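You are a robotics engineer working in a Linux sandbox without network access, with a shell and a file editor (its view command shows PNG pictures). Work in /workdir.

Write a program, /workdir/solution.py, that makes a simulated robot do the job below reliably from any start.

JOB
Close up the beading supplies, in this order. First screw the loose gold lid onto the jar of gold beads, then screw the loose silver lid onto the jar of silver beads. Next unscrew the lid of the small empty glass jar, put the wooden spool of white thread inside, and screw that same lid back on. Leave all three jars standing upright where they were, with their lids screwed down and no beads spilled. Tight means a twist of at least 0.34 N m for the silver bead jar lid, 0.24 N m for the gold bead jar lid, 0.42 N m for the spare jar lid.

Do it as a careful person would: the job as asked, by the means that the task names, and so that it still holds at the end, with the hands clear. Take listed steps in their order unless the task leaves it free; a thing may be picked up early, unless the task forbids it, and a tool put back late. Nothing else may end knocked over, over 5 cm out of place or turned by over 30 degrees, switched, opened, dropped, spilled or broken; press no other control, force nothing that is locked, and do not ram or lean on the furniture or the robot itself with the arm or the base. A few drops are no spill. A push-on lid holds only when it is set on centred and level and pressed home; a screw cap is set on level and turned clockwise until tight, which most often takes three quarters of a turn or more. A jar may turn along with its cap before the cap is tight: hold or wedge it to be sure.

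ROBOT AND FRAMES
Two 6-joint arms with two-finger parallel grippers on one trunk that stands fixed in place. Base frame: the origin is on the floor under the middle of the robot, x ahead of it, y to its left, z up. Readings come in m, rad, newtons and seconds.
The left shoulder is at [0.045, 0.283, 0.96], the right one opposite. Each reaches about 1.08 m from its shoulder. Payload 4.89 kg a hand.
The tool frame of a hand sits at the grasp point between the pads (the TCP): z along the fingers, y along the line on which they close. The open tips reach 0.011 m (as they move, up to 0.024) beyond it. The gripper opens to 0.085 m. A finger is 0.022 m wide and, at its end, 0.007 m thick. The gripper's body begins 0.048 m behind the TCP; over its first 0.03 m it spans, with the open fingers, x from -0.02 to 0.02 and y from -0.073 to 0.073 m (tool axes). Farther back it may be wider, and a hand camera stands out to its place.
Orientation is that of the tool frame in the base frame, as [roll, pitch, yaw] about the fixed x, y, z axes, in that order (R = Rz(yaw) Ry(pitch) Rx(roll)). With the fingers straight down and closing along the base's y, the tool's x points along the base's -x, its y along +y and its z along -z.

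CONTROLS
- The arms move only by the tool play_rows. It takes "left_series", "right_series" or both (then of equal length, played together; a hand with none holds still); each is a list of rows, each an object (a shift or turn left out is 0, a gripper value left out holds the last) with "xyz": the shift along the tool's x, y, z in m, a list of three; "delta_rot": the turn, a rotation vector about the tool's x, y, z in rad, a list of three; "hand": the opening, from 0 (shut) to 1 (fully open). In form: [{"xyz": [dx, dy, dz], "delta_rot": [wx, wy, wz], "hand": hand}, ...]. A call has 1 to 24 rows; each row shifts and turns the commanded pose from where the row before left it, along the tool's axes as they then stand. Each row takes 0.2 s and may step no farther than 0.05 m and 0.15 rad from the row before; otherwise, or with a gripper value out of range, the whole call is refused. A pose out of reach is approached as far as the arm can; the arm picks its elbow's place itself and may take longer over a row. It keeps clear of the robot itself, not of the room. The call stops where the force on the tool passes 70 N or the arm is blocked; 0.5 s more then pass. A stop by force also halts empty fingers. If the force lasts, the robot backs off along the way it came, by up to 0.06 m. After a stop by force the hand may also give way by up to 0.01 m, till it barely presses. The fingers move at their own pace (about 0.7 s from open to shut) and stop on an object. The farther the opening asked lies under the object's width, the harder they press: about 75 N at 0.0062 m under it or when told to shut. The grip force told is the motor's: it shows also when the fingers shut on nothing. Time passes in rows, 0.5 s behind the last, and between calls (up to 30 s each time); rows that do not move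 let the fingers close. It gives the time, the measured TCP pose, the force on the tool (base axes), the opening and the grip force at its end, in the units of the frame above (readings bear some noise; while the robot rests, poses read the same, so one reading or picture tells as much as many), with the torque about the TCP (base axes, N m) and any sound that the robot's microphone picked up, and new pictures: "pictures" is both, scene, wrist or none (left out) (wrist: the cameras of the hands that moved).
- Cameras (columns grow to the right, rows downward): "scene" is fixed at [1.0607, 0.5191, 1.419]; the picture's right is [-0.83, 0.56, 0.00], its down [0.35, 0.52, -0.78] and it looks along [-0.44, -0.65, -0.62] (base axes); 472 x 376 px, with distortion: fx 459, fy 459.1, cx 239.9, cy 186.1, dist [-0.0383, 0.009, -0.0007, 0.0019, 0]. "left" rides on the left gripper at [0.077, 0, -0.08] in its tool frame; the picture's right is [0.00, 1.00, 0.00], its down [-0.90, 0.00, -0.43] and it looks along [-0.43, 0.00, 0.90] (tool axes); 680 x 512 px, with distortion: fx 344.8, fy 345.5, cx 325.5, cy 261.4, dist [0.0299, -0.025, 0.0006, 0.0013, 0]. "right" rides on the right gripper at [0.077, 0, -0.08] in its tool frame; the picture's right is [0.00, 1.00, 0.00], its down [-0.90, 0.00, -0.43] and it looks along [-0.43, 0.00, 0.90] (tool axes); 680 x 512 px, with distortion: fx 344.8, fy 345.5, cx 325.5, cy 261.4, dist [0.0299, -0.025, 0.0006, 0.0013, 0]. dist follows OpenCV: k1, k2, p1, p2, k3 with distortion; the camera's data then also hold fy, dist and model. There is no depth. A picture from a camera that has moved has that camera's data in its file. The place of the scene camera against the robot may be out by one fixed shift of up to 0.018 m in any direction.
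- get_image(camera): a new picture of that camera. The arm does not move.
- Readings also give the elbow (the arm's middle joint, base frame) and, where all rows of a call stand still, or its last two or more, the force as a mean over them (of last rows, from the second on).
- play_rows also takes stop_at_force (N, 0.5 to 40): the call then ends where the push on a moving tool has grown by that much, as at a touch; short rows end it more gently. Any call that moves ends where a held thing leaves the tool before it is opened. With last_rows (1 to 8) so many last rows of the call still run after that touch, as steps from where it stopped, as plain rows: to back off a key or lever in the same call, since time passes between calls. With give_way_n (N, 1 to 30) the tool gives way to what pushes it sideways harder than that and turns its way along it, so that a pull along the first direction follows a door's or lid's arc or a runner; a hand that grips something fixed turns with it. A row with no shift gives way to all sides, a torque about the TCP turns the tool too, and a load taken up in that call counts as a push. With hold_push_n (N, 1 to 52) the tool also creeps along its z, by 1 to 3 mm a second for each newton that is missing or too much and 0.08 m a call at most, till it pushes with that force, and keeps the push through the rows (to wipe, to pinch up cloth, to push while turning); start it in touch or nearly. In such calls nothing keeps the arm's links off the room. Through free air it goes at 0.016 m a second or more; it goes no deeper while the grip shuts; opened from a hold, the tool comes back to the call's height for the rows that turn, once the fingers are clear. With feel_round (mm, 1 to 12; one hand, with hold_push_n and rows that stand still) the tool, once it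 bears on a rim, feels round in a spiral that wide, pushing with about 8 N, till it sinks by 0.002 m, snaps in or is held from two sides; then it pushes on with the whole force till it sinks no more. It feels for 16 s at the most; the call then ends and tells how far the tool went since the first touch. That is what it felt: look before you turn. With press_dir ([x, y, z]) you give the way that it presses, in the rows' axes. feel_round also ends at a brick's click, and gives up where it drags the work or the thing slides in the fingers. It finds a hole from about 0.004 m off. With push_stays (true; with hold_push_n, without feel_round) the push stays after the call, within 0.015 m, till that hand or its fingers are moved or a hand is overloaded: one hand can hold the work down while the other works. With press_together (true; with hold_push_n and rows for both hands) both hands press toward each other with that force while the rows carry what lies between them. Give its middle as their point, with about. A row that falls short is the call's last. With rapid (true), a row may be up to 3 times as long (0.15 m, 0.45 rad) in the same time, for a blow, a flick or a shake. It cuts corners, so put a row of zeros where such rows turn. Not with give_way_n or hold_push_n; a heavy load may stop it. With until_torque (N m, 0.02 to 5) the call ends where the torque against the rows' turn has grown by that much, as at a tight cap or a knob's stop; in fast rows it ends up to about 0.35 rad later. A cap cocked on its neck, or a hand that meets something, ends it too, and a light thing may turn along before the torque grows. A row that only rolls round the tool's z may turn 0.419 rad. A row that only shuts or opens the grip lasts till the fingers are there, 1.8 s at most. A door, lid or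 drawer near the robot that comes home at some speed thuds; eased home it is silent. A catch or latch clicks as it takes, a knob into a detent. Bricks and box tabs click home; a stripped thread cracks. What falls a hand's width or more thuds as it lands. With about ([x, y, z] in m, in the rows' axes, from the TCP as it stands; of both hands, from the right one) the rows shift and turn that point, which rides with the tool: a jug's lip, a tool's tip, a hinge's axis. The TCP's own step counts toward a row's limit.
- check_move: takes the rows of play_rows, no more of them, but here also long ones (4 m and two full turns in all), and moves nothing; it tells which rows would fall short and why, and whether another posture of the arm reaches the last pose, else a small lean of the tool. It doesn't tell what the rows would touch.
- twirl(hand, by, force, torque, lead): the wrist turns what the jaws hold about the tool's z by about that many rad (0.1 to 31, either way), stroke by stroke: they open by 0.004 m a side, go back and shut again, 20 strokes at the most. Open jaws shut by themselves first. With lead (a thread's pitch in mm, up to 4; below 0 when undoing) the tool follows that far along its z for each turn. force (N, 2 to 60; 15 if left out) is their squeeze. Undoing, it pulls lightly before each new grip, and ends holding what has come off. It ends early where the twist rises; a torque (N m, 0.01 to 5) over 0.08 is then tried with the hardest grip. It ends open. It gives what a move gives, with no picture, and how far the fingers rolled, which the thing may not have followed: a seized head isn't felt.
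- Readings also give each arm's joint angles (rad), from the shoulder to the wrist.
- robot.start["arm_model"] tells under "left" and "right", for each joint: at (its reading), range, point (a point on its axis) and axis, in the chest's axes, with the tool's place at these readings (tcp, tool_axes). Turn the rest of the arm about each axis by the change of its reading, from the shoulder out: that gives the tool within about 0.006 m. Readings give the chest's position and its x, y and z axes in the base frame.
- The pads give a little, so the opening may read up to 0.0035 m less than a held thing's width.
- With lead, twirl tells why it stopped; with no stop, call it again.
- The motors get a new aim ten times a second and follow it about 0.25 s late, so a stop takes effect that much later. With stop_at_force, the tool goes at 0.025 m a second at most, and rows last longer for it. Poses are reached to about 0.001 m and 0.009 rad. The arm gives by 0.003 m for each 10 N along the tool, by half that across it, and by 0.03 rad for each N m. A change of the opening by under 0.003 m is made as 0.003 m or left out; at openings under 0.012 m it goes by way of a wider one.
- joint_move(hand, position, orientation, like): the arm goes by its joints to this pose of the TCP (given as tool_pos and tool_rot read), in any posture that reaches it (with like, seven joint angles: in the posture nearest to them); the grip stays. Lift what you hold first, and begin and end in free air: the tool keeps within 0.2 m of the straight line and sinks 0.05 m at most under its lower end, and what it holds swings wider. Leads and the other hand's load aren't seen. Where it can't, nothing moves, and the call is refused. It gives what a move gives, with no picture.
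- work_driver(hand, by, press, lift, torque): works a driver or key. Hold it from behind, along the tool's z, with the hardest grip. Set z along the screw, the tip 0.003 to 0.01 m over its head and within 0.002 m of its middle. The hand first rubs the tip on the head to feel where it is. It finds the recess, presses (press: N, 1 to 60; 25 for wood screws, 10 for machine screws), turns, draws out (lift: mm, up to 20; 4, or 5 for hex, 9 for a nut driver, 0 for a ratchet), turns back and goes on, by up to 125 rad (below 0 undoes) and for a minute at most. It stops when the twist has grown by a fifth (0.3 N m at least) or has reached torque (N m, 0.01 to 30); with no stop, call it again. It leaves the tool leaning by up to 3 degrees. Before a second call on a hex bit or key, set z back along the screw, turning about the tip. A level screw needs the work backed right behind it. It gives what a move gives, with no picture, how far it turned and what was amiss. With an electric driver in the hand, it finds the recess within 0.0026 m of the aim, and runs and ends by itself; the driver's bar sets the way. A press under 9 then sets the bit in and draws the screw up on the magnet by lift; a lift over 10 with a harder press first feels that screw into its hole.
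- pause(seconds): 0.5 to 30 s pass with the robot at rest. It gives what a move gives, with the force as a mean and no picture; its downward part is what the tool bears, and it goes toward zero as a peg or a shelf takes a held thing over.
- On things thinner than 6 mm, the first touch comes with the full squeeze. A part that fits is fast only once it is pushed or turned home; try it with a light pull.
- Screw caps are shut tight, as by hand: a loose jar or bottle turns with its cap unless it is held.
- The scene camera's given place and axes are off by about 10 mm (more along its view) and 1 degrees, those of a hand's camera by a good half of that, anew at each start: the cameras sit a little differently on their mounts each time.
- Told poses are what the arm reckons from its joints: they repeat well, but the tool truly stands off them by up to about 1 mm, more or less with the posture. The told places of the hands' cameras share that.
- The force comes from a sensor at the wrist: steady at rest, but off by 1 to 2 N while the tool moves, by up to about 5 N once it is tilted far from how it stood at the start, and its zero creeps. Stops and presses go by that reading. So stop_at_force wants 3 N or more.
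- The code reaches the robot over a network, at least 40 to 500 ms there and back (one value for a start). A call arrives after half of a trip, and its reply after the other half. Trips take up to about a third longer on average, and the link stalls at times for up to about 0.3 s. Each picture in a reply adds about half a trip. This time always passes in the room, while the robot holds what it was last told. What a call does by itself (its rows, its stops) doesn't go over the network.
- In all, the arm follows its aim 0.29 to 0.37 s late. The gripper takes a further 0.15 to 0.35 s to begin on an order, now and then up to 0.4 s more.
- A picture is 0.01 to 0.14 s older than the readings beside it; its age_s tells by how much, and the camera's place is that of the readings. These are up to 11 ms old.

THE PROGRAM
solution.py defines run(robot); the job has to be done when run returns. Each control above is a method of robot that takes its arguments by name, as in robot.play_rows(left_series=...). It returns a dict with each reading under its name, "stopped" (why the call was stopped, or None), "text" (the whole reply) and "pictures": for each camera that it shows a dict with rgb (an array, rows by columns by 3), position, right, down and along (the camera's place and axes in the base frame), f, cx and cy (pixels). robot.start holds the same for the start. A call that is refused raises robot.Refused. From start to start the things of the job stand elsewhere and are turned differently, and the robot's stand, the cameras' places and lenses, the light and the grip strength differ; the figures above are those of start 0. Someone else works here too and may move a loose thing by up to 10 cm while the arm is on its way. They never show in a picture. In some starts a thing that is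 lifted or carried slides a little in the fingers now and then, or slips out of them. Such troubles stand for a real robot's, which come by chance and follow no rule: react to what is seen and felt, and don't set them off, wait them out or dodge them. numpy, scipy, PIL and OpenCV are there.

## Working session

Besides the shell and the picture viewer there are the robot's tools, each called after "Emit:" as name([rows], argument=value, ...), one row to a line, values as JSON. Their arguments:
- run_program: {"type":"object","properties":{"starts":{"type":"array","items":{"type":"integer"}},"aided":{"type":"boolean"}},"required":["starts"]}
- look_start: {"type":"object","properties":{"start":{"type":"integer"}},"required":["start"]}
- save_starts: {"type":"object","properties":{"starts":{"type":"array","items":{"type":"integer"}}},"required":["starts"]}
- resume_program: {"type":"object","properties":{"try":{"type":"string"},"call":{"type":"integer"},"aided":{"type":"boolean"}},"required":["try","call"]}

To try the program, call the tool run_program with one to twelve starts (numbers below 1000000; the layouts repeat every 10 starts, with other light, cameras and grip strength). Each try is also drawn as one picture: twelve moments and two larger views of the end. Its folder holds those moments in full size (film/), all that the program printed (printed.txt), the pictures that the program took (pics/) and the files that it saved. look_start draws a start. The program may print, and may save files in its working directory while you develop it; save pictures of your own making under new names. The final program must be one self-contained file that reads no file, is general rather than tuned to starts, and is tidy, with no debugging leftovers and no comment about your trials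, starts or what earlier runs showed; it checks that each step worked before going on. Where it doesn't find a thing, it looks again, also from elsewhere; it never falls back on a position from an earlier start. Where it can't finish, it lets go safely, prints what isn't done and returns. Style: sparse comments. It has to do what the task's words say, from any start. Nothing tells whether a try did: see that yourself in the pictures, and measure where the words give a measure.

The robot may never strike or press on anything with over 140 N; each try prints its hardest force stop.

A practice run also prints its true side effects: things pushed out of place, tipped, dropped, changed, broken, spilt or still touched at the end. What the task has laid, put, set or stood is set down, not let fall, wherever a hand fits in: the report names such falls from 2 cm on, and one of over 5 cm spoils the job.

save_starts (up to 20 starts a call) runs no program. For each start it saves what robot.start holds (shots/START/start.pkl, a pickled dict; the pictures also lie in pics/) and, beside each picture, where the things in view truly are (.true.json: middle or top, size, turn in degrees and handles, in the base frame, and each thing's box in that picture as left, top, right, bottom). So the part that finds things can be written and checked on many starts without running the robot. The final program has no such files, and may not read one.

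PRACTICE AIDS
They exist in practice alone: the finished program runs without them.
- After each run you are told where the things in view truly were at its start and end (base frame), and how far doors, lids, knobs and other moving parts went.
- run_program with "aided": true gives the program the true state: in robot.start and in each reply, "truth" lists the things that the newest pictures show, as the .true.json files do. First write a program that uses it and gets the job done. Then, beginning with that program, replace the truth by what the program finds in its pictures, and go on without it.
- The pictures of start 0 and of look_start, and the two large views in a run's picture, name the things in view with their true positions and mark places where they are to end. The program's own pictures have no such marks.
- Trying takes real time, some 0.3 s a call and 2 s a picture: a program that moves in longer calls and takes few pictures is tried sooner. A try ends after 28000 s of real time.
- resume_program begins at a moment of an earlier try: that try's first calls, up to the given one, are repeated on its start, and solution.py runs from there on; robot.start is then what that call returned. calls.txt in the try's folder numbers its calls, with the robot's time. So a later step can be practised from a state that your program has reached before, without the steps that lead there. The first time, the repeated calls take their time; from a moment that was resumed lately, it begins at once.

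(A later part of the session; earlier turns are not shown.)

```bash
cd /workdir/runs; grep -B70 "turned 8" 011_start60/log.txt | head -46 | cut -c1-150 | grep -v image
```

```text
   #125 292s/578 l play7 [7] p=[ 0.852  -0.1503  0.7935] yaw=2.24 F=[0.7, 0.4, 0.5] Mz=-0.15 w=0.072  
   #126 294s/580 l play3 [7] p=[ 0.8703 -0.1733  0.7936] yaw=2.24 F=[0.5, 1.1, 0.3] Mz=-0.2 w=0.072  
   #127 295s/582 l play1 [] p=[ 0.8704 -0.1732  0.7939] yaw=2.24 F=[0.5, 0.9, 1.5] Mz=-0.21 w=0.0528  
   #128 300s/588 r play21 [] p=[ 0.7492 -0.2813  0.8906] yaw=2.80 F=[1.0, -0.6, 0.7] Mz=0.0 w=0.0643  
   #129 302s/591 r play5 [] p=[ 0.877  -0.1808  0.8916] yaw=2.94 F=[0.1, -0.5, -0.3] Mz=-0.02 w=0.0643  
   #130 303s/593 r play2 [7] p=[ 0.877  -0.1807  0.8764] yaw=2.94 F=[0.4, -0.7, 0.7] Mz=-0.01 w=0.0643  
>sight ['right', 'jar of silver beads']
   [ 0.8763 -0.1812] [('silver bead jar', ([0.877, -0.181, 0.792], -70.0, 0))]
>take ['right', 'silver lid', '']
   #132 305s/597 r play1 [] p=[ 0.8768 -0.1808  0.8916] yaw=2.94 F=[0.1, -1.7, -0.4] Mz=0.0 w=0.0643  
   #133 306s/600 r play5 [] p=[ 0.7497 -0.2829  0.8908] yaw=2.80 F=[0.7, -0.6, 1.0] Mz=-0.01 w=0.0643  
>sight ['right', 'silver lid']
   [ 0.7493 -0.282 ] [('silver bead jar lid', ([0.75, -0.282, 0.757], -90.0, 0))]
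   #135 311s/609 r play10 [7] p=[ 0.75   -0.2811  0.8015] yaw=2.80 F=[0.4, 0.0, 1.0] Mz=0.01 w=0.0643  
   #136 312s/610 r play1 [7] p=[ 0.749  -0.2816  0.8005] yaw=2.80 F=[0.1, -0.8, 0.4] Mz=0.0 w=0.0643  
>sight ['right', 'silver lid']
   [ 0.749  -0.2823] [('silver bead jar lid', ([0.75, -0.282, 0.757], -90.0, 0))]
   #138 314s/615 r play3 [7] p=[ 0.749  -0.2827  0.774 ] yaw=2.80 F=[0.7, -1.4, 1.0] Mz=-0.01 w=0.0643  
   #139 316s/617 r play1 [] p=[ 0.7489 -0.2827  0.7741] yaw=2.80 F=[0.8, -1.4, 1.1] Mz=-0.01 w=0.0451  
>start_thread ['right', 'jar of silver beads', 'silver lid', '', '']
   #140 318s/621 r play5 [] p=[ 0.7486 -0.2826  0.8944] yaw=2.80 F=[-0.3, -0.6, 0.1] Mz=-0.03 w=0.0451  
   #141 320s/626 r play5 [] p=[ 0.8764 -0.182   0.8948] yaw=2.94 F=[-0.5, 0.0, 0.3] Mz=0.01 w=0.0451  
   #142 322s/630 r play3 [7] p=[ 0.8767 -0.1816  0.8685] yaw=2.94 F=[-0.3, -0.9, 0.8] Mz=-0.02 w=0.0451  
   #143 324s/635 r play13 [3.5] p=[ 0.8764 -0.1813  0.8571] yaw=2.94 F=[0.5, -0.9, 1.5] Mz=0.0 w=0.0451 stopped in row 9 (right hand): FORCE; the  
   #144 342s/683 r play6 [10, 4] p=[ 0.8724 -0.184   0.8486] yaw=2.95 F=[7.0, 2.2, 9.1] Mz=0.01 w=0.0451  ['the right tool went since the first touch:
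   #145 346s/694 r play18 [6, 0.14] p=[ 0.8722 -0.1833  0.8478] yaw=1.54 F=[8.7, 4.1, 7.7] Mz=0.05 w=0.0451  
   #146 348s/697 r play7 [9] p=[ 0.8722 -0.1835  0.8479] yaw=1.54 F=[0.2, 1.3, 0.2] Mz=-0.01 w=0.0451 stopped in row 4 (right hand): FORCE; the  
   #147 349s/699 r play1 [] p=[ 0.8724 -0.1834  0.8478] yaw=1.54 F=[0.0, 0.3, 1.0] Mz=0.0 w=0.0451  
>tighten ['right', 'jar of silver beads', '', '']
   #148 350s/701 r play1 [] p=[ 0.8723 -0.1834  0.8478] yaw=1.54 F=[-0.7, -0.2, 1.1] Mz=-0.01 w=0.0552  
   #149 353s/707 r play11 [7] p=[ 0.8767 -0.1812  0.8456] yaw=2.94 F=[0.0, -0.3, 0.6] Mz=0.01 w=0.0552  
   #150 354s/710 r play1 [] p=[ 0.8765 -0.183   0.8466] yaw=2.94 F=[0.3, -4.3, 2.4] Mz=0.01 w=0.0449  
   #151 360s/725 r play18 [6, 0.14] p=[ 0.8754 -0.1838  0.8456] yaw=1.54 F=[-4.9, -6.7, 4.4] Mz=0.03 w=0.0449  
   #152 362s/728 r play1 [] p=[ 0.8751 -0.1853  0.8455] yaw=1.54 F=[-0.1, -0.3, 0.2] Mz=0.0 w=0.0547  
   #153 365s/734 r play11 [7] p=[ 0.877  -0.1778  0.8431] yaw=2.94 F=[-2.7, -4.0, 1.0] Mz=-0.04 w=0.0547  
   #154 366s/736 r play1 [7] p=[ 0.8767 -0.1805  0.846 ] yaw=2.94 F=[0.2, -0.2, 0.6] Mz=-0.01 w=0.0547  
   #155 367s/739 r play1 [] p=[ 0.8769 -0.1826  0.8472] yaw=2.94 F=[-0.3, -4.9, 2.8] Mz=0.0 w=0.0451  
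   #156 373s/755 r play18 [6, 0.14] p=[ 0.8756 -0.1835  0.8465] yaw=1.55 F=[-3.7, -7.9, 5.7] Mz=0.06 w=0.0451  
   #157 376s/761 r play1 [] p=[ 0.875  -0.1852  0.8464] yaw=1.54 F=[0.3, 0.4, 0.4] Mz=0.0 w=0.0547  
   #158 379s/767 r play11 [7] p=[ 0.8775 -0.1773  0.8434] yaw=2.94 F=[-3.4, -4.7, 0.3] Mz=-0.04 w=0.0552  
   #159 380s/769 r play1 [7] p=[ 0.877  -0.1802  0.8463] yaw=2.94 F=[0.1, -0.5, 0.3] Mz=-0.01 w=0.0547  
   #160 381s/772 r play1 [] p=[ 0.8773 -0.1826  0.8479] yaw=2.94 F=[0.6, -4.9, 2.3] Mz=0.02 w=0.0449  
   #161 387s/790 r play18 [6, 0.14] p=[ 0.8759 -0.1836  0.8468] yaw=1.55 F=[-5.1, -9.1, 5.5] Mz=0.07 w=0.0449  
```

```bash
cd /workdir/dev && ls && cat mk.sh && cat src/a_things.py src/b_see.py
```

```text
data.py
dbg.py
e1.py
e2.py
e3.py
e4.py
e5.py
e6.py
fix.pkl
h.py
layouts.pkl
lib0.py
m1.txt
m2.txt
main.py
mk.sh
mock.py
mont.py
see0.py
silver.pkl
sm.py
src
src_v1
st.py
t.py
t2.py
t3.py
t4.py
t5.py
t6.py
t7.py
t8.py
t9.py
x1.py
#!/bin/bash
cd /workdir/dev; cat src/*.py > main.py
case "$1" in final) cp main.py ../solution.py;; "") cat main.py dbg.py > ../solution.py;; *) cat main.py dbg.py "$1" > ../solution.py;; esac
python3 -m pyflakes main.py 2>/dev/null; python3 -m py_compile ../solution.py; wc -l main.py
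"""Screws the lids onto the two bead jars, then shuts the spool of thread in the spare jar.

One hand holds a jar from the side while the other works its lid from above. Things are found by their round tops
in the pictures of the hand cameras. When a step fails, both hands withdraw, look again and plan anew.
"""
import math
from contextlib import suppress
from dataclasses import dataclass, replace
from functools import partial
from itertools import chain, product
from typing import NamedTuple

import cv2
import numpy as np
from scipy.ndimage import distance_transform_edt, gaussian_filter1d, map_coordinates, maximum_filter
from scipy.optimize import least_squares
from scipy.spatial.transform import Rotation

TIGHT = {"gold": 0.24, "silver": 0.34, "spare": 0.42}
SIDE = {"left": 1, "right": -1}
OTHER = {"left": "right", "right": "left"}
UP = np.array([0.0, 0.0, 1.0])
OPENING = 0.085


class Trouble(Exception):
    """A step did not go as planned."""


class Shape(NamedTuple):
    """An upright cylinder, and the circular edges on it that the cameras look for. Heights are above the table."""
    radius: float
    height: float
    grip_height: float
    edge_height: float
    edge_radii: tuple


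LID = Shape(0.023, 0.015, 0.003, 0.015, (0.0226,))
UPTURNED_LID = LID._replace(edge_radii=(0.0208, 0.023))
OPEN_JAR = Shape(0.027, 0.083, 0.028, 0.068, (0.0198, 0.023))
CAPPED_JAR = Shape(0.027, 0.086, 0.028, 0.0867, (0.0225,))
SPOOL = Shape(0.014, 0.042, 0.035, 0.0413, (0.014,))
LYING_SPOOL = Shape(0.0115, 0.028, 0.003, 0.02, ())
GLUE_STICK = Shape(0.014, 0.1, 0.0, 0.095, (0.012,))


@dataclass(eq=False)
class Thing:
    """Only a lying spool has an axis. A thing is astray when it has fallen or sits askew."""
    name: str
    shape: Shape
    colour: str
    beads: bool = False
    xy: np.ndarray = None
    axis: float = None
    home: np.ndarray = None
    watched: bool = True
    astray: bool = False
    turned: float = 0.0


def at(xy, z):
    return np.array([xy[0], xy[1], z], float)


def heading(angle):
    return np.array([math.cos(angle), math.sin(angle), 0.0])


def wrap(angle):
    return (angle + math.pi) % math.tau - math.pi


def apart(a, b):
    return math.hypot(a[0] - b[0], a[1] - b[1])


# Seeing

TONES = np.array([[0.3, 0.5, 0.2], [0.8, 0.0, -0.8], [1.6, -1.6, 0.0]], np.float32)
SPOKES = np.array([heading(angle) for angle in np.linspace(0, math.tau, 120, endpoint=False)])
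# Ranges of yellowness and redness, against those of the table.
TINTS = {"gold": ((0.17, 1.4), (0.1, 0.6)), "silver": ((-0.4, 0.15), (-0.25, 0.14)),
         "wood": ((0.15, 0.7), (0.17, 0.55)), "white": ((-0.25, 0.03), (-0.12, 0.05)),
         "purple": ((-1.0, -0.05), (0.2, 1.0))}


class Sighting(NamedTuple):
    score: float
    point: np.ndarray
    axis: float = None


class View:
    """A picture as lightness, yellowness and redness, with the camera that took it."""

    def __init__(self, hand, picture, mount):
        self.hand, self.picture = hand, picture
        smooth = cv2.GaussianBlur(np.asarray(picture["rgb"], np.float32), (0, 0), 0.6)
        self.tones = np.log(smooth + 12) @ TONES.T
        self.remount(mount)

    def remount(self, mount):
        """Corrects the told camera place by a shift and a turn in the camera's own axes."""
        axes = np.column_stack([self.picture[key] for key in ("right", "down", "along")]).astype(float)
        self.eye = np.asarray(self.picture["position"], float) + axes @ mount[:3]
        self.axes = axes @ Rotation.from_rotvec(mount[3:]).as_matrix()

    def project(self, points):
        picture = self.picture
        local = (points - self.eye) @ self.axes
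        x, y = np.clip(np.moveaxis(local[..., :2], -1, 0) / np.maximum(local[..., 2], 1e-3), -1.5, 1.5)
        k1, k2, p1, p2, k3 = picture.get("dist", np.zeros(5))
        rr = x * x + y * y
        gain = 1 + rr * (k1 + rr * (k2 + rr * k3))
        u = x * gain + 2 * p1 * x * y + p2 * (rr + 2 * x * x)
        v = y * gain + p1 * (rr + 2 * y * y) + 2 * p2 * x * y
        return np.stack([picture["cx"] + picture["f"] * u, picture["cy"] + picture.get("fy", picture["f"]) * v], -1)

    def sample(self, points):
        """The tones at a 2-d array of points, and which of the points are in the picture."""
        pixels = self.project(points).astype(np.float32)
        inside = ((pixels > 1) & (pixels < np.array(self.tones.shape[1::-1]) - 2)).all(-1)
        return cv2.remap(self.tones, pixels, None, cv2.INTER_LINEAR, borderMode=cv2.BORDER_REPLICATE), inside

    def typical(self, points):
        tones, inside = self.sample(points)
        return np.median(tones[inside], 0) if inside.any() else np.full(3, np.nan)

    def roughness(self, points, share):
        lightness = self.sample(points)[0][..., 0]
        return np.quantile(abs(lightness - cv2.blur(lightness, (3, 3))), share)


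def square(middle, half, step):
    line = np.arange(-round(half / step), round(half / step) + 1) * step
    return middle + np.stack(np.meshgrid(line, line, [0.0], indexing="ij"), -1)[:, :, 0]


def annulus(middle, inner, outer):
    return middle + SPOKES[::3, None] * np.linspace(inner, outer, 5)[:, None]


def bare_table(view, grid, step):
    """How far each point of a grid on the table is from the nearest edge other than a shadow's."""
    tones, inside = view.sample(grid)
    tones = cv2.GaussianBlur(tones * [0.15, 1, 1], (0, 0), 1.5)
    slope = np.linalg.norm(np.gradient(tones, step, axis=(0, 1)), axis=(0, -1))
    return step * distance_transform_edt(inside & (slope < 7))


def tinted(tones, colour):
    low, high = np.transpose(TINTS[colour])
    return ((tones[..., 1:] > low) & (tones[..., 1:] < high)).all(-1)


def peaks(score, grid, middle, reach):
    return np.nonzero((score == maximum_filter(score, 17)) & (score > 0.4) & (abs(grid - middle).max(-1) <= reach))


def circles(view, middle, reach, radii):
    """The circles of these radii in a level plane, scored by how well edges run along them."""
    step = 0.001
    grid = square(middle, reach + 0.03, step)
    tones, inside = view.sample(grid)
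    tones = cv2.GaussianBlur(tones, (0, 0), 0.8)
    gx, gy = cv2.Sobel(tones, -1, 0, 1, scale=1 / 8), cv2.Sobel(tones, -1, 1, 0, scale=1 / 8)
    weight = inside / ((gx * gx + gy * gy).sum(-1) + 0.018 ** 2)
    field = [((gx * gx - gy * gy).sum(-1) * weight).astype(np.float32),
             ((2 * gx * gy).sum(-1) * weight).astype(np.float32)]
    x, y, _ = np.moveaxis(square(np.zeros(3), 0.028, step), -1, 0)
    score = 0
    for scale in (0.95, 1.0, 1.05):
        ring = sum(np.exp(-0.5 * ((np.hypot(x, y) - radius * scale) / (0.7 * step)) ** 2) for radius in radii)
        kernels = [ring / ring.sum() * wave(2 * np.arctan2(y, x)) for wave in (np.cos, np.sin)]
        score = np.maximum(score, sum(cv2.filter2D(part, -1, kernel, borderType=cv2.BORDER_CONSTANT)
                                      for part, kernel in zip(field, kernels)))
    return [Sighting(score[peak], grid[peak]) for peak in zip(*peaks(score, grid, middle, reach))]


def lying_spools(view, middle, reach):
    """All that looks like white thread between two wooden flanges."""
    grid, offsets = square(middle, reach + 0.03, 0.002), square(np.zeros(3), 0.026, 0.002)
    tones, inside = view.sample(grid)
    axes, scores = np.linspace(0, math.pi, 16, endpoint=False), []
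    for axis in axes:
        along, across = offsets @ heading(axis), abs(offsets @ heading(axis + math.pi / 2))
        parts = [(abs(along) < 0.011) & (abs(across - 0.02) < 0.003), (abs(along) < 0.011) & (across < 0.008),
                 *((abs(along - end) < 0.003) & (across < 0.009) for end in (-0.019, 0.019))]
        beside, thread, *ends = (cv2.filter2D(tones, -1, part / part.sum()) for part in parts)
        lighter, yellower, redder = np.moveaxis(np.minimum(*ends) - thread, -1, 0)
        right = inside & tinted(thread - beside, "white") & tinted(ends - beside, "wood").all(0)
        scores.append(3 * redder * (right & (lighter < 0) & (yellower > redder)))
    score, axis = np.max(scores, 0), axes[np.argmax(scores, 0)]
    return [Sighting(score[peak], grid[peak], axis[peak]) for peak in zip(*peaks(score, grid, middle, reach))]


def looks_like(view, thing, middle, table):
    radius = np.mean(thing.shape.edge_radii)
    ground = view.typical(annulus(at(middle, table), 0.045, 0.1))
    face = view.typical(annulus(middle, 0.45 * radius, 0.8 * radius))
    if thing.shape is SPOOL:
        has_hole = np.linalg.norm(view.typical(annulus(middle, 0, 0.0015)) - face) > 0.25
        tone, right = face, has_hole or thing.astray
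    elif thing.shape is not OPEN_JAR:
        tone, right = face, thing.astray or view.roughness(square(middle, 0.55 * radius, radius / 12), 0.85) < 0.08
    elif thing.beads:
        pile = square(at(middle, table + 0.022), 0.014, 0.002)
        tone, right = view.typical(pile), view.roughness(pile, 0.5) > 0.045
    else:
        tone = view.typical(annulus(middle, radius - 0.001, radius + 0.001))
        right = tone[1] - view.typical(annulus(middle, 0.7 * radius, 0.8 * radius))[1] > 0.1
    return right and tinted(tone - ground, thing.colour)


def refine(view, middle, radii):
    """Fits circular edges to a fraction of a millimetre."""
    step, margin = 0.0002, 30
    along = np.arange(radii[0] - margin * step, radii[-1] + margin * step, step)
    for shift in (0.002, 0.0005):
        tones, inside = view.sample(middle + SPOKES[:, None] * along[:, None])
        tones = gaussian_filter1d(tones, 1.5, axis=0, mode="wrap")
        edge = inside * np.linalg.norm(gaussian_filter1d(tones, 1.5, axis=1, order=1), axis=-1)
        edge /= edge[:, 15:-15].max(1, keepdims=True) + 0.006
        shifts = np.linspace(-shift, shift, 15)
        trials = np.array(list(product(shifts, shifts, np.linspace(-0.0008, 0.0008, 9))))
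        offsets = trials[:, :2] @ SPOKES[:, :2].T + trials[:, 2:] - along[0]
        spokes = np.broadcast_to(np.arange(len(SPOKES)), offsets.shape)
        score = sum(map_coordinates(edge, [spokes, (radius + offsets) / step], order=1).sum(1) for radius in radii)
        middle = middle + at(trials[score.argmax()], 0)
    return middle


def best_first(found):
    return sorted(found, key=lambda each: -each.score)


def sightings(view, thing, near, reach, desk):
    """All that looks like the thing within reach of a place."""
    middle = at(near, desk.height + thing.shape.edge_height)
    if thing.shape is LYING_SPOOL:
        found = lying_spools(view, middle, reach)
    else:
        found = [each for each in circles(view, middle, reach, thing.shape.edge_radii)
                 if looks_like(view, thing, each.point, desk.height)]
    return best_first(each for each in found if not desk.hides(thing, each.point, view.eye))


def measure(view, thing, near, reach, desk):
    for found in sightings(view, thing, near, reach, desk):
        return (refine(view, found.point, thing.shape.edge_radii) if found.axis is None else found.point)[:2]
    return None


def agreed_sightings(views, thing, desk, tolerance, near=None):
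    """The places at which several pictures show the thing."""
    seen = [sightings(view, thing, view.eye + 0.3 * view.axes[:, 2], 0.3, desk) if near is None
            else sightings(view, thing, near, tolerance, desk) for view in views]
    agreed = []
    for seed in chain(*seen):
        votes = [next((each for each in found if apart(each.point, seed.point) < tolerance), None) for found in seen]
        scores, points, axes = zip(*best_first(filter(None, votes)))
        support = np.prod([*scores, 0.4, 0.4][:3])
        if len(scores) > 1 and support > 0.1:
            agreed.append(Sighting(support, np.average(points, 0, np.array(scores) ** 4), axes[0]))
    return best_first(agreed)


def fit_mount(views, things, desk, mount):
    """The correction of a camera's mount under which all its pictures agree, and the misses that remain."""
    places = np.array([thing.xy for thing in things])
    for reach in (0.03, 0.006):
        seen = []
        for view, (index, thing) in product(views, enumerate(things)):
            view.remount(mount)
            xy = measure(view, thing, places[index], reach, desk)
            if xy is not None:
                point = at(xy, desk.height + thing.shape.edge_height)
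                seen.append((view, index, point[2], view.project(point)))

        def misses(x):
            for each in views:
                each.remount(x[:6])
            pixels = [view.project(at(x[6 + 2 * index:], z)) - pixel for view, index, z, pixel in seen]
            return np.r_[np.ravel(pixels) / 0.7, x[:3] / 0.02, x[3:6] / 0.03, (x[6:] - places.ravel()) / 0.05]

        x = np.r_[mount, places.ravel()]
        for loss in ("soft_l1", "cauchy"):
            x = least_squares(misses, x, x_scale=0.01, loss=loss).x
        errors = np.linalg.norm(misses(x)[:2 * len(seen)].reshape(-1, 2), axis=1)
        mount, places = x[:6], x[6:].reshape(-1, 2)
    return mount, [(view, things[index]) for (view, index, _, _), error in zip(seen, errors) if error < 3]
```

```bash
cd /workdir/dev && cat src/c_arm.py src/d_plan.py
```

```text
# The arms

SIDEWAYS = 1.31
ROLL_RANGE = 2.95


class Pose(NamedTuple):
    """A tool pose that closes level. At yaw 0 the camera is on the robot's side; tilt raises it."""
    point: np.ndarray
    yaw: float = 0.0
    tilt: float = 0.0

    @property
    def axes(self):
        ahead, cos, sin = heading(self.yaw), math.cos(self.tilt), math.sin(self.tilt)
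        return np.array([sin * UP - cos * ahead, heading(self.yaw + math.pi / 2), -sin * ahead - cos * UP]).T

    @property
    def sideways(self):
        return self.tilt > 1.15

    def shifted(self, by):
        return self._replace(point=self.point + by)

    def at_height(self, z):
        return self._replace(point=at(self.point, z))

    def way_to(self, goal, count):
        return [Pose(*(a + (b - a) * share for a, b in zip(self, goal))) for share in np.linspace(0, 1, count + 1)]


def finger_length(opening):
    """How far the fingertips reach beyond the TCP."""
    return np.interp(opening, [0.028, 0.046, 0.06, 0.085], [0.0238, 0.0217, 0.0185, 0.011])


def arm_base(hand):
    return np.array([0.06, 0.42 * SIDE[hand], 0.96])


def arm_azimuth(hand, wrist):
    x, y, _ = wrist - arm_base(hand)
    return math.atan2(y, x) + SIDE[hand] * math.asin(min(1.0, 0.134 / math.hypot(x, y)))


def posture(hand, pose):
    """Joint angles and a chain of points from wrist to elbow, or None. A sideways hand has its wrist flipped."""
    across, _, along = pose.axes.T
    side, flip = SIDE[hand], 1 if pose.sideways else -1
    wrist = pose.point - 0.242 * along
    azimuth = arm_azimuth(hand, wrist)
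    out, left = heading(azimuth), heading(azimuth + math.pi / 2)
    link = flip * np.cross(left, along)
    bend = np.linalg.norm(link)
    link /= max(bend, 1e-6)
    knuckle = wrist - 0.1 * link
    reach, rise = (knuckle - arm_base(hand)) @ out, (knuckle - arm_base(hand))[2]
    if not 0.25 < math.hypot(reach, rise) < 0.8 or bend < 0.42:
        return None
    elbow = math.acos((reach ** 2 + rise ** 2 - 0.425 ** 2 - 0.392 ** 2) / (2 * 0.425 * 0.392))
    shoulder = math.atan2(reach, rise) - math.atan2(0.392 * math.sin(elbow), 0.425 + 0.392 * math.cos(elbow))
    roll = -side * math.atan2(np.cross(-link, across) @ along, -link @ across)
    if abs(roll) > ROLL_RANGE + 0.01 or (abs(pose.yaw - azimuth) > math.pi and not pose.sideways):
        return None
    angles = [-side * azimuth, shoulder, 0.0, elbow, shoulder + elbow + math.atan2(link[2], link @ out),
              math.atan2(-flip * bend, -side * along @ left), roll]
    top = arm_base(hand) + 0.425 * (math.sin(shoulder) * out + math.cos(shoulder) * UP)
    return angles, np.vstack([wrist, np.linspace(knuckle, knuckle + 0.134 * side * left, 3)[:2],
                              np.linspace(knuckle + 0.134 * side * left, top, 6)])


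def hand_balls(pose, opening):
    """Balls (x, y, z, radius) that cover the hand; the first four are the fingertips."""
    half, tip = opening / 2, finger_length(opening)
    balls = [(x, side * (half + 0.004), tip - 0.006, 0.006) for x in (-0.005, 0.005) for side in (-1, 1)]
    for side in (-1, 1):
        balls += [(0, side * (half + 0.006), tip - 0.024, 0.012), (0, side * (half + 0.013), -0.033, 0.016),
                  (0, side * 0.052, -0.064, 0.022)]
    balls += [(0, 0, -0.08, 0.03), (0, 0, -0.115, 0.04), (0, 0, -0.155, 0.042), (0, 0, -0.2, 0.045),
              (0.077, 0, -0.088, 0.022), (0.05, 0, -0.12, 0.02), (-0.045, 0, -0.11, 0.016)]
    balls = np.array(balls)
    balls[:, :3] = pose.point + balls[:, :3] @ pose.axes.T
    return balls


def arm_balls(hand, pose, opening):
    found = posture(hand, pose)
    return found and np.vstack([hand_balls(pose, opening), np.c_[found[1], np.full(len(found[1]), 0.055)]])


class Arm:
    def __init__(self, robot, hand):
        self.robot, self.hand = robot, hand
        self.mount = np.zeros(6)
        self.load = self.origin = self.squeezed_to = None
        self.read(robot.start)

    def read(self, reply):
        point, turn, angles, self.force, self.torque, self.width = (
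            reply[f"{self.hand}_{name}"]
            for name in ("tool_pos", "tool_rot", "joint angles", "force", "ft_torque", "grip_width"))
        self.axes = axes = Rotation.from_euler("xyz", turn).as_matrix()
        pose = Pose(np.array(point, float), math.atan2(-axes[0, 1], axes[1, 1]), math.atan2(axes[2, 0], -axes[2, 2]))
        unwound = math.pi if pose.sideways else SIDE[self.hand] * (angles[6] - angles[0])
        self.pose = pose._replace(yaw=unwound + wrap(pose.yaw - unwound))

    def play(self, rows, may_stop=False, **options):
        """Plays rows and checks that the load is still there. Returns whether they were stopped."""
        for first in range(0, len(rows), 24):
            reply = self.robot.play_rows(**{f"{self.hand}_series": rows[first:first + 24]}, **options)
            self.read(reply)
            if self.load and (self.width < self.squeezed_to + 0.0012 or "left the tool" in (reply["stopped"] or "")):
                lost, self.load = self.load, None
                lost.astray = True
                raise Trouble(f"the {lost.name} slipped out of the fingers")
            if reply["stopped"] and may_stop:
                return True
            if reply["stopped"]:
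                raise Trouble(f"the {self.hand} arm was stopped: {reply['stopped']}")
        return False

    def move(self, goal, step=0.04, opening=None, **options):
        start = self.pose
        count = math.ceil(max(np.linalg.norm(goal.point - start.point) / step, 1,
                              math.hypot(goal.yaw - start.yaw, goal.tilt - start.tilt) / 0.135))
        rows, point, axes = [], start.point, self.axes
        for pose in start.way_to(goal, count)[1:]:
            rows.append({"xyz": (axes.T @ (pose.point - point)).tolist(),
                         "delta_rot": Rotation.from_matrix(axes.T @ pose.axes).as_rotvec().tolist()})
            point, axes = pose.point, pose.axes
        if opening is not None:
            rows[0]["hand"] = opening / OPENING
        stopped = self.play(rows, **options)
        if not stopped and np.linalg.norm(self.pose.point - goal.point) > 0.015:
            raise Trouble(f"the {self.hand} arm fell short of its aim")
        return stopped

    def creep(self, goal):
        """A slow and exact move that nothing should touch."""
        self.move(goal, step=0.01, stop_at_force=7)
        if np.linalg.norm(self.pose.point - goal.point) > 0.0013:
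            self.move(goal, stop_at_force=7)

    def touch(self, z):
        """Sinks until something is felt, to z at most. Returns whether something was."""
        return self.move(self.pose.at_height(z), step=0.002, stop_at_force=3.5, may_stop=True)

    def grip(self, opening):
        self.play([{"hand": opening / OPENING}])

    def close_on(self, thing, squeeze=0.006, shape=None):
        width = 2 * (shape or thing.shape).radius
        self.squeezed_to = width - squeeze
        self.grip(self.squeezed_to)
        if abs(self.width - width) > 0.0045:
            raise Trouble(f"the fingers did not close on the {thing.name}")

    def release(self, by=0.016):
        self.load = None
        if self.squeezed_to:
            self.grip(min(OPENING, self.width + by))
            self.squeezed_to = None

    def swing(self, goal):
        self.read(self.robot.joint_move(hand=self.hand, position=goal.point.tolist(), like=posture(self.hand, goal)[0],
                                        orientation=Rotation.from_matrix(goal.axes).as_euler("xyz").tolist()))

    def look(self):
        return View(self.hand, self.robot.get_image(camera=self.hand)["pictures"][self.hand], self.mount)


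# Planning

MARGIN = 0.008
PINCH_DEPTH = 0.01
CLOSED_LID_BASE = 0.0715
TIP_TILTS = (0.96, 0.96 - math.pi / 2)
YAWS = np.arange(-3.6, 3.61, 0.2)


class Carry(NamedTuple):
    hand: str
    pick: Pose
    put: Pose
    lift: float


class Station(NamedTuple):
    """How two hands work on a jar: one holds it from the side, the other turns the lid between two yaws."""
    top: str
    hold: Pose
    balls: np.ndarray
    first_yaw: float
    last_yaw: float


def open_width(thing):
    return 2 * thing.shape.radius + 0.018


def grasp_yaws(axis):
    return YAWS if axis is None else axis + math.pi * np.arange(-2, 2)


def gap(balls, others):
    distances = np.linalg.norm(balls[:, None, :3] - others[:, :3], axis=-1)
    return (distances - balls[:, 3:] - others[:, 3]).min()


class Desk:
    """What stands where, and where hands and things fit."""

    def __init__(self, things):
        self.things = things
        self.height = 0.75
        self.spots = []

    def standing(self, *but):
        return [thing for thing in self.things if thing.xy is not None and thing not in but]

    def at_place(self, xy):
        return [thing for thing in self.standing() if apart(thing.xy, xy) < 0.02]

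    def hides(self, thing, point, eye):
        """Whether the top of something taller lies between the eye and a point on the thing."""
        taller = [other for other in self.standing() if other.shape.edge_height > thing.shape.edge_height + 0.025]
        shares = [(self.height + other.shape.edge_height - eye[2]) / (point[2] - eye[2]) for other in taller]
        return any(apart(eye + share * (point - eye), other.xy) < 0.8 * other.shape.radius
                   for other, share in zip(taller, shares))

    def mark_out(self, views):
        """Things are set down only amid the supplies, or beside them where a picture shows bare table."""
        places = np.array([thing.xy for thing in self.standing()])
        low, high = places.min(0) - 0.005, places.max(0) + 0.005
        grid = square(np.array([high[0] - 0.01, 0, self.height]), 0.6, 0.002)
        bare = np.max([bare_table(view, grid, 0.002)[::10, ::10] for view in views], 0) > 0.044
        spots = grid[::10, ::10, :2]
        amid = ((spots >= low) & (spots <= high)).all(-1)
        self.spots = list(spots[amid | bare & (spots[..., 0] <= high[0]) & (spots[..., 0] > low[0] - 0.1)])

    def free_spots(self, thing, near, space=0.03):
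        free = [xy for xy in self.spots if all(apart(xy, other.xy) > thing.shape.radius + other.shape.radius + space
                                               for other in self.standing(thing))]
        return sorted(free, key=lambda xy: apart(xy, near))

    def grasp(self, shape, xy, yaw, tilt=0.0, base=0.0):
        """The pose in which the pads pinch a shape with their lowest corner at its grip height."""
        pose, length = Pose(np.zeros(3), yaw, tilt), finger_length(2 * shape.radius)
        rise = shape.grip_height + PINCH_DEPTH * math.cos(tilt) + 0.011 * abs(math.sin(tilt))
        return pose.shifted(at(xy, self.height + base + rise) - (length - PINCH_DEPTH) * pose.axes[:, 2])

    def lid_pose(self, xy, yaw):
        return self.grasp(LID, xy, yaw, base=CLOSED_LID_BASE)

    def above(self, pose, load=None):
        """The pose raised so that the hand and its load pass over everything."""
        balls = hand_balls(pose, 0.0)
        lowest = (balls[:, 2] - balls[:, 3]).min() - (load.shape.grip_height if load else 0)
        return pose.shifted((self.height + GLUE_STICK.height + 0.018 - lowest) * UP)

    def standoff(self, thing, grasp):
        """Just clear of the thing's top, with all of the top in the camera's view."""
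        rise = thing.shape.height - thing.shape.grip_height + 0.014
        return grasp.shifted(rise * UP - 0.03 * at(grasp.axes[:, 2], 0))

    def room_for(self, balls, *but):
        """The least gap between the balls and the things, or the clutter behind them."""
        x, y, z, radius = balls.T
        gaps = [np.hypot(np.maximum(np.hypot(x - thing.xy[0], y - thing.xy[1]) - thing.shape.radius, 0),
                         np.maximum(z - self.height - thing.shape.height, 0)) for thing in self.standing(*but)]
        back = max(xy[0] for thing in self.standing() for xy in (thing.xy, thing.home) if xy is not None) + 0.09
        gaps.append(np.hypot(np.maximum(back - x, 0), np.maximum(z - self.height - 0.06, 0)))
        return (np.min(gaps, 0) - radius).min()

    def room(self, hand, poses, opening, *but, avoid=None):
        """The least gap round an arm in these poses; negative if it cannot take one of them."""
        least = math.inf
        for pose in poses:
            balls = arm_balls(hand, pose, opening)
            if balls is None or (balls[10:, 2] - balls[10:, 3]).min() < self.height + 0.004:
                return -1.0
            least = min(least, self.room_for(balls, *but), math.inf if avoid is None else gap(balls, avoid))
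            if least < MARGIN:
                break
        return least

    def grasp_room(self, hand, thing, grasp, *but, avoid=None):
        standoff = self.standoff(thing, grasp)
        poses = [grasp, standoff.at_height(grasp.point[2]), self.above(standoff, thing)]
        return self.room(hand, poses, open_width(thing), thing, *but, avoid=avoid)

    def lift_needed(self, thing, pick, put):
        balls = np.vstack([hand_balls(pick, 2 * thing.shape.radius),
                           [*thing.xy, self.height + thing.shape.radius, thing.shape.radius]])
        way = np.linspace(0, 1, 25)[:, None] * (put.point - pick.point)
        for lift in (0.006, 0.025, 0.055) if pick.yaw == put.yaw else ():
            low = [other for other in self.standing() if other.shape.height < lift - MARGIN]
            swept = (balls + np.c_[way + lift * UP, np.zeros(len(way))][:, None]).reshape(-1, 4)
            feet = np.c_[thing.xy + way[:, :2], np.full((len(way), 2), (self.height, thing.shape.radius))]
            if min(self.room_for(swept, thing), self.room_for(feet, thing, *low)) > MARGIN:
                return lift
        return GLUE_STICK.height + 0.018

    def carry(self, thing, goal, turn=0.0):
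        """The lowest and roomiest way to take a thing straight to a goal, tilting the hand only for reach."""
        for tilts in ((0.0,), (-0.35, 0.35), (-0.6, 0.6)):
            options = []
            for hand, yaw, tilt in product(SIDE, grasp_yaws(thing.axis), tilts):
                pick, put = self.grasp(thing.shape, thing.xy, yaw, tilt), self.grasp(thing.shape, goal, yaw + turn, tilt)
                room = self.grasp_room(hand, thing, pick)
                if room > MARGIN and (room := min(room, self.grasp_room(hand, thing, put))) > MARGIN:
                    lift = self.lift_needed(thing, pick, put)
                    options.append((lift - min(room, 0.025) + 0.001 * abs(yaw), Carry(hand, pick, put, lift)))
            if options:
                return min(options, key=lambda each: each[0])[1]
        return None

    def stations(self, jar, xy, *but):
        """All ways to work on a jar at xy, the best first."""
        options = []
        for top, slant in product(SIDE, np.arange(-0.3, 1.41, 0.1)):
            azimuth = arm_azimuth(top, at(xy, 0))
            hold = self.grasp(jar.shape, xy, math.pi + SIDE[top] * slant, SIDEWAYS)
            middle = azimuth + wrap(hold.yaw - azimuth)
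            first, last = min(middle + 0.7, azimuth + ROLL_RANGE), max(middle - 0.7, azimuth - ROLL_RANGE)
            strokes = [self.lid_pose(xy, yaw) for yaw in (first, last)]
            if not posture(top, self.above(strokes[0], jar)):
                continue
            room = self.grasp_room(OTHER[top], jar, hold, *but)
            if room > MARGIN:
                balls = arm_balls(OTHER[top], hold, 2 * jar.shape.radius)
                if self.room(top, strokes, 0.056, jar, *but, avoid=balls) > MARGIN:
                    options.append((min(room, 0.03) + 0.01 * (first - last), Station(top, hold, balls, first, last)))
        return [station for _, station in sorted(options, key=lambda each: -each[0])]

    def lid_grasp(self, station, jar, jar_xy, lid, xy):
        """A grasp on a lid at xy from which the top hand gets to the held jar, or None."""
        if self.room_for(station.balls, jar, lid) < 0 or gap(station.balls, np.array([[*xy, self.height, 0.03]])) < 0:
            return None
        over_jar = [self.above(self.lid_pose(jar_xy, yaw), lid) for yaw in (station.first_yaw, station.last_yaw)]
        options = []
        for yaw in YAWS:
            grasp = self.grasp(LID, xy, yaw)
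            room = self.grasp_room(station.top, lid, grasp, avoid=station.balls)
            if room > MARGIN:
                options.append((min(room, 0.025) - 0.002 * abs(yaw - station.first_yaw), grasp))
        for _, grasp in sorted(options, key=lambda each: -each[0]):
            over_lid = self.above(grasp, lid)
            way = chain(*(over_lid.way_to(end, 16) for end in (*over_jar, rest_pose(station.top))))
            if self.room(station.top, way, open_width(lid), avoid=station.balls) > MARGIN:
                return grasp
        return None

    def top_grasp(self, hand, thing, xy):
        grasps = [self.grasp(thing.shape, xy, yaw) for yaw in YAWS]
        rooms = [min(self.grasp_room(hand, thing, grasp), 0.025) - 0.0005 * abs(grasp.yaw) for grasp in grasps]
        return grasps[np.argmax(rooms)] if max(rooms) > MARGIN else None

    def tipped(self, pose, xy, middle, new_middle):
        """The pose that has turned a held thing by a quarter, the height of its middle changing as given."""
        turned = pose._replace(tilt=sum(TIP_TILTS) - pose.tilt)
        offset = pose.axes.T @ (pose.point - at(xy, self.height + middle))
        return turned._replace(point=at(xy, self.height + new_middle) + turned.axes @ offset)

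    def righting(self, thing, xy, axis=None):
        """A hand and its quarter turns that right a thing: one for a lying spool, two for an upturned lid."""
        options = []
        for hand, yaw in product(SIDE, grasp_yaws(axis)):
            first, last = (self.grasp(thing.shape, xy, yaw, tilt) for tilt in TIP_TILTS)
            if axis is None:
                heights = xy, LID.height / 2, LID.radius
                turns = [(first, self.tipped(first, *heights)), (self.tipped(last, *heights), last)]
            else:
                turns = [(first, self.tipped(first, xy, SPOOL.radius, SPOOL.height / 2))]
            room = self.grasp_room(hand, thing, first)
            if room > MARGIN:
                way = first.way_to(last, 4) + [*chain(*turns), self.above(last)]
                options.append((min(room, self.room(hand, way, open_width(thing), thing)), hand, turns))
        best = max(options, key=lambda each: each[0], default=[0])
        return best[1:] if best[0] > MARGIN else None

    def peering(self, jar):
        """A hand and its pose with the camera straight over a jar."""
        for yaw, hand in product(sorted(YAWS, key=abs), sorted(SIDE, key=lambda hand: apart(jar.xy, arm_base(hand)))):
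            pose = Pose(at(jar.xy, self.height + 0.15) + 0.077 * heading(yaw), yaw)
            if posture(hand, pose):
                return hand, pose
        raise Trouble(f"there is no way to look into the {jar.name}")

    def drop_pose(self, hand, jar, near_yaw):
        """The spool hangs deep in the jar, with the fingertips just over the rim that they cannot pass."""
        point = at(jar.xy, self.height + jar.shape.height + 0.0015 + finger_length(2 * SPOOL.radius))
        poses = (Pose(point, yaw) for yaw in sorted(YAWS, key=lambda yaw: abs(yaw - near_yaw)))
        return next((pose for pose in poses
                     if self.room(hand, [pose, pose.shifted(0.07 * UP)], 0.046, jar) > MARGIN), None)


def rest_pose(hand, sideways=False):
    side = SIDE[hand]
    if sideways:
        return Pose(np.array([0.64, 0.42 * side, 1.05]), math.pi - 0.5 * side, SIDEWAYS)
    return Pose(np.array([0.56, 0.52 * side, 1.05]))
```

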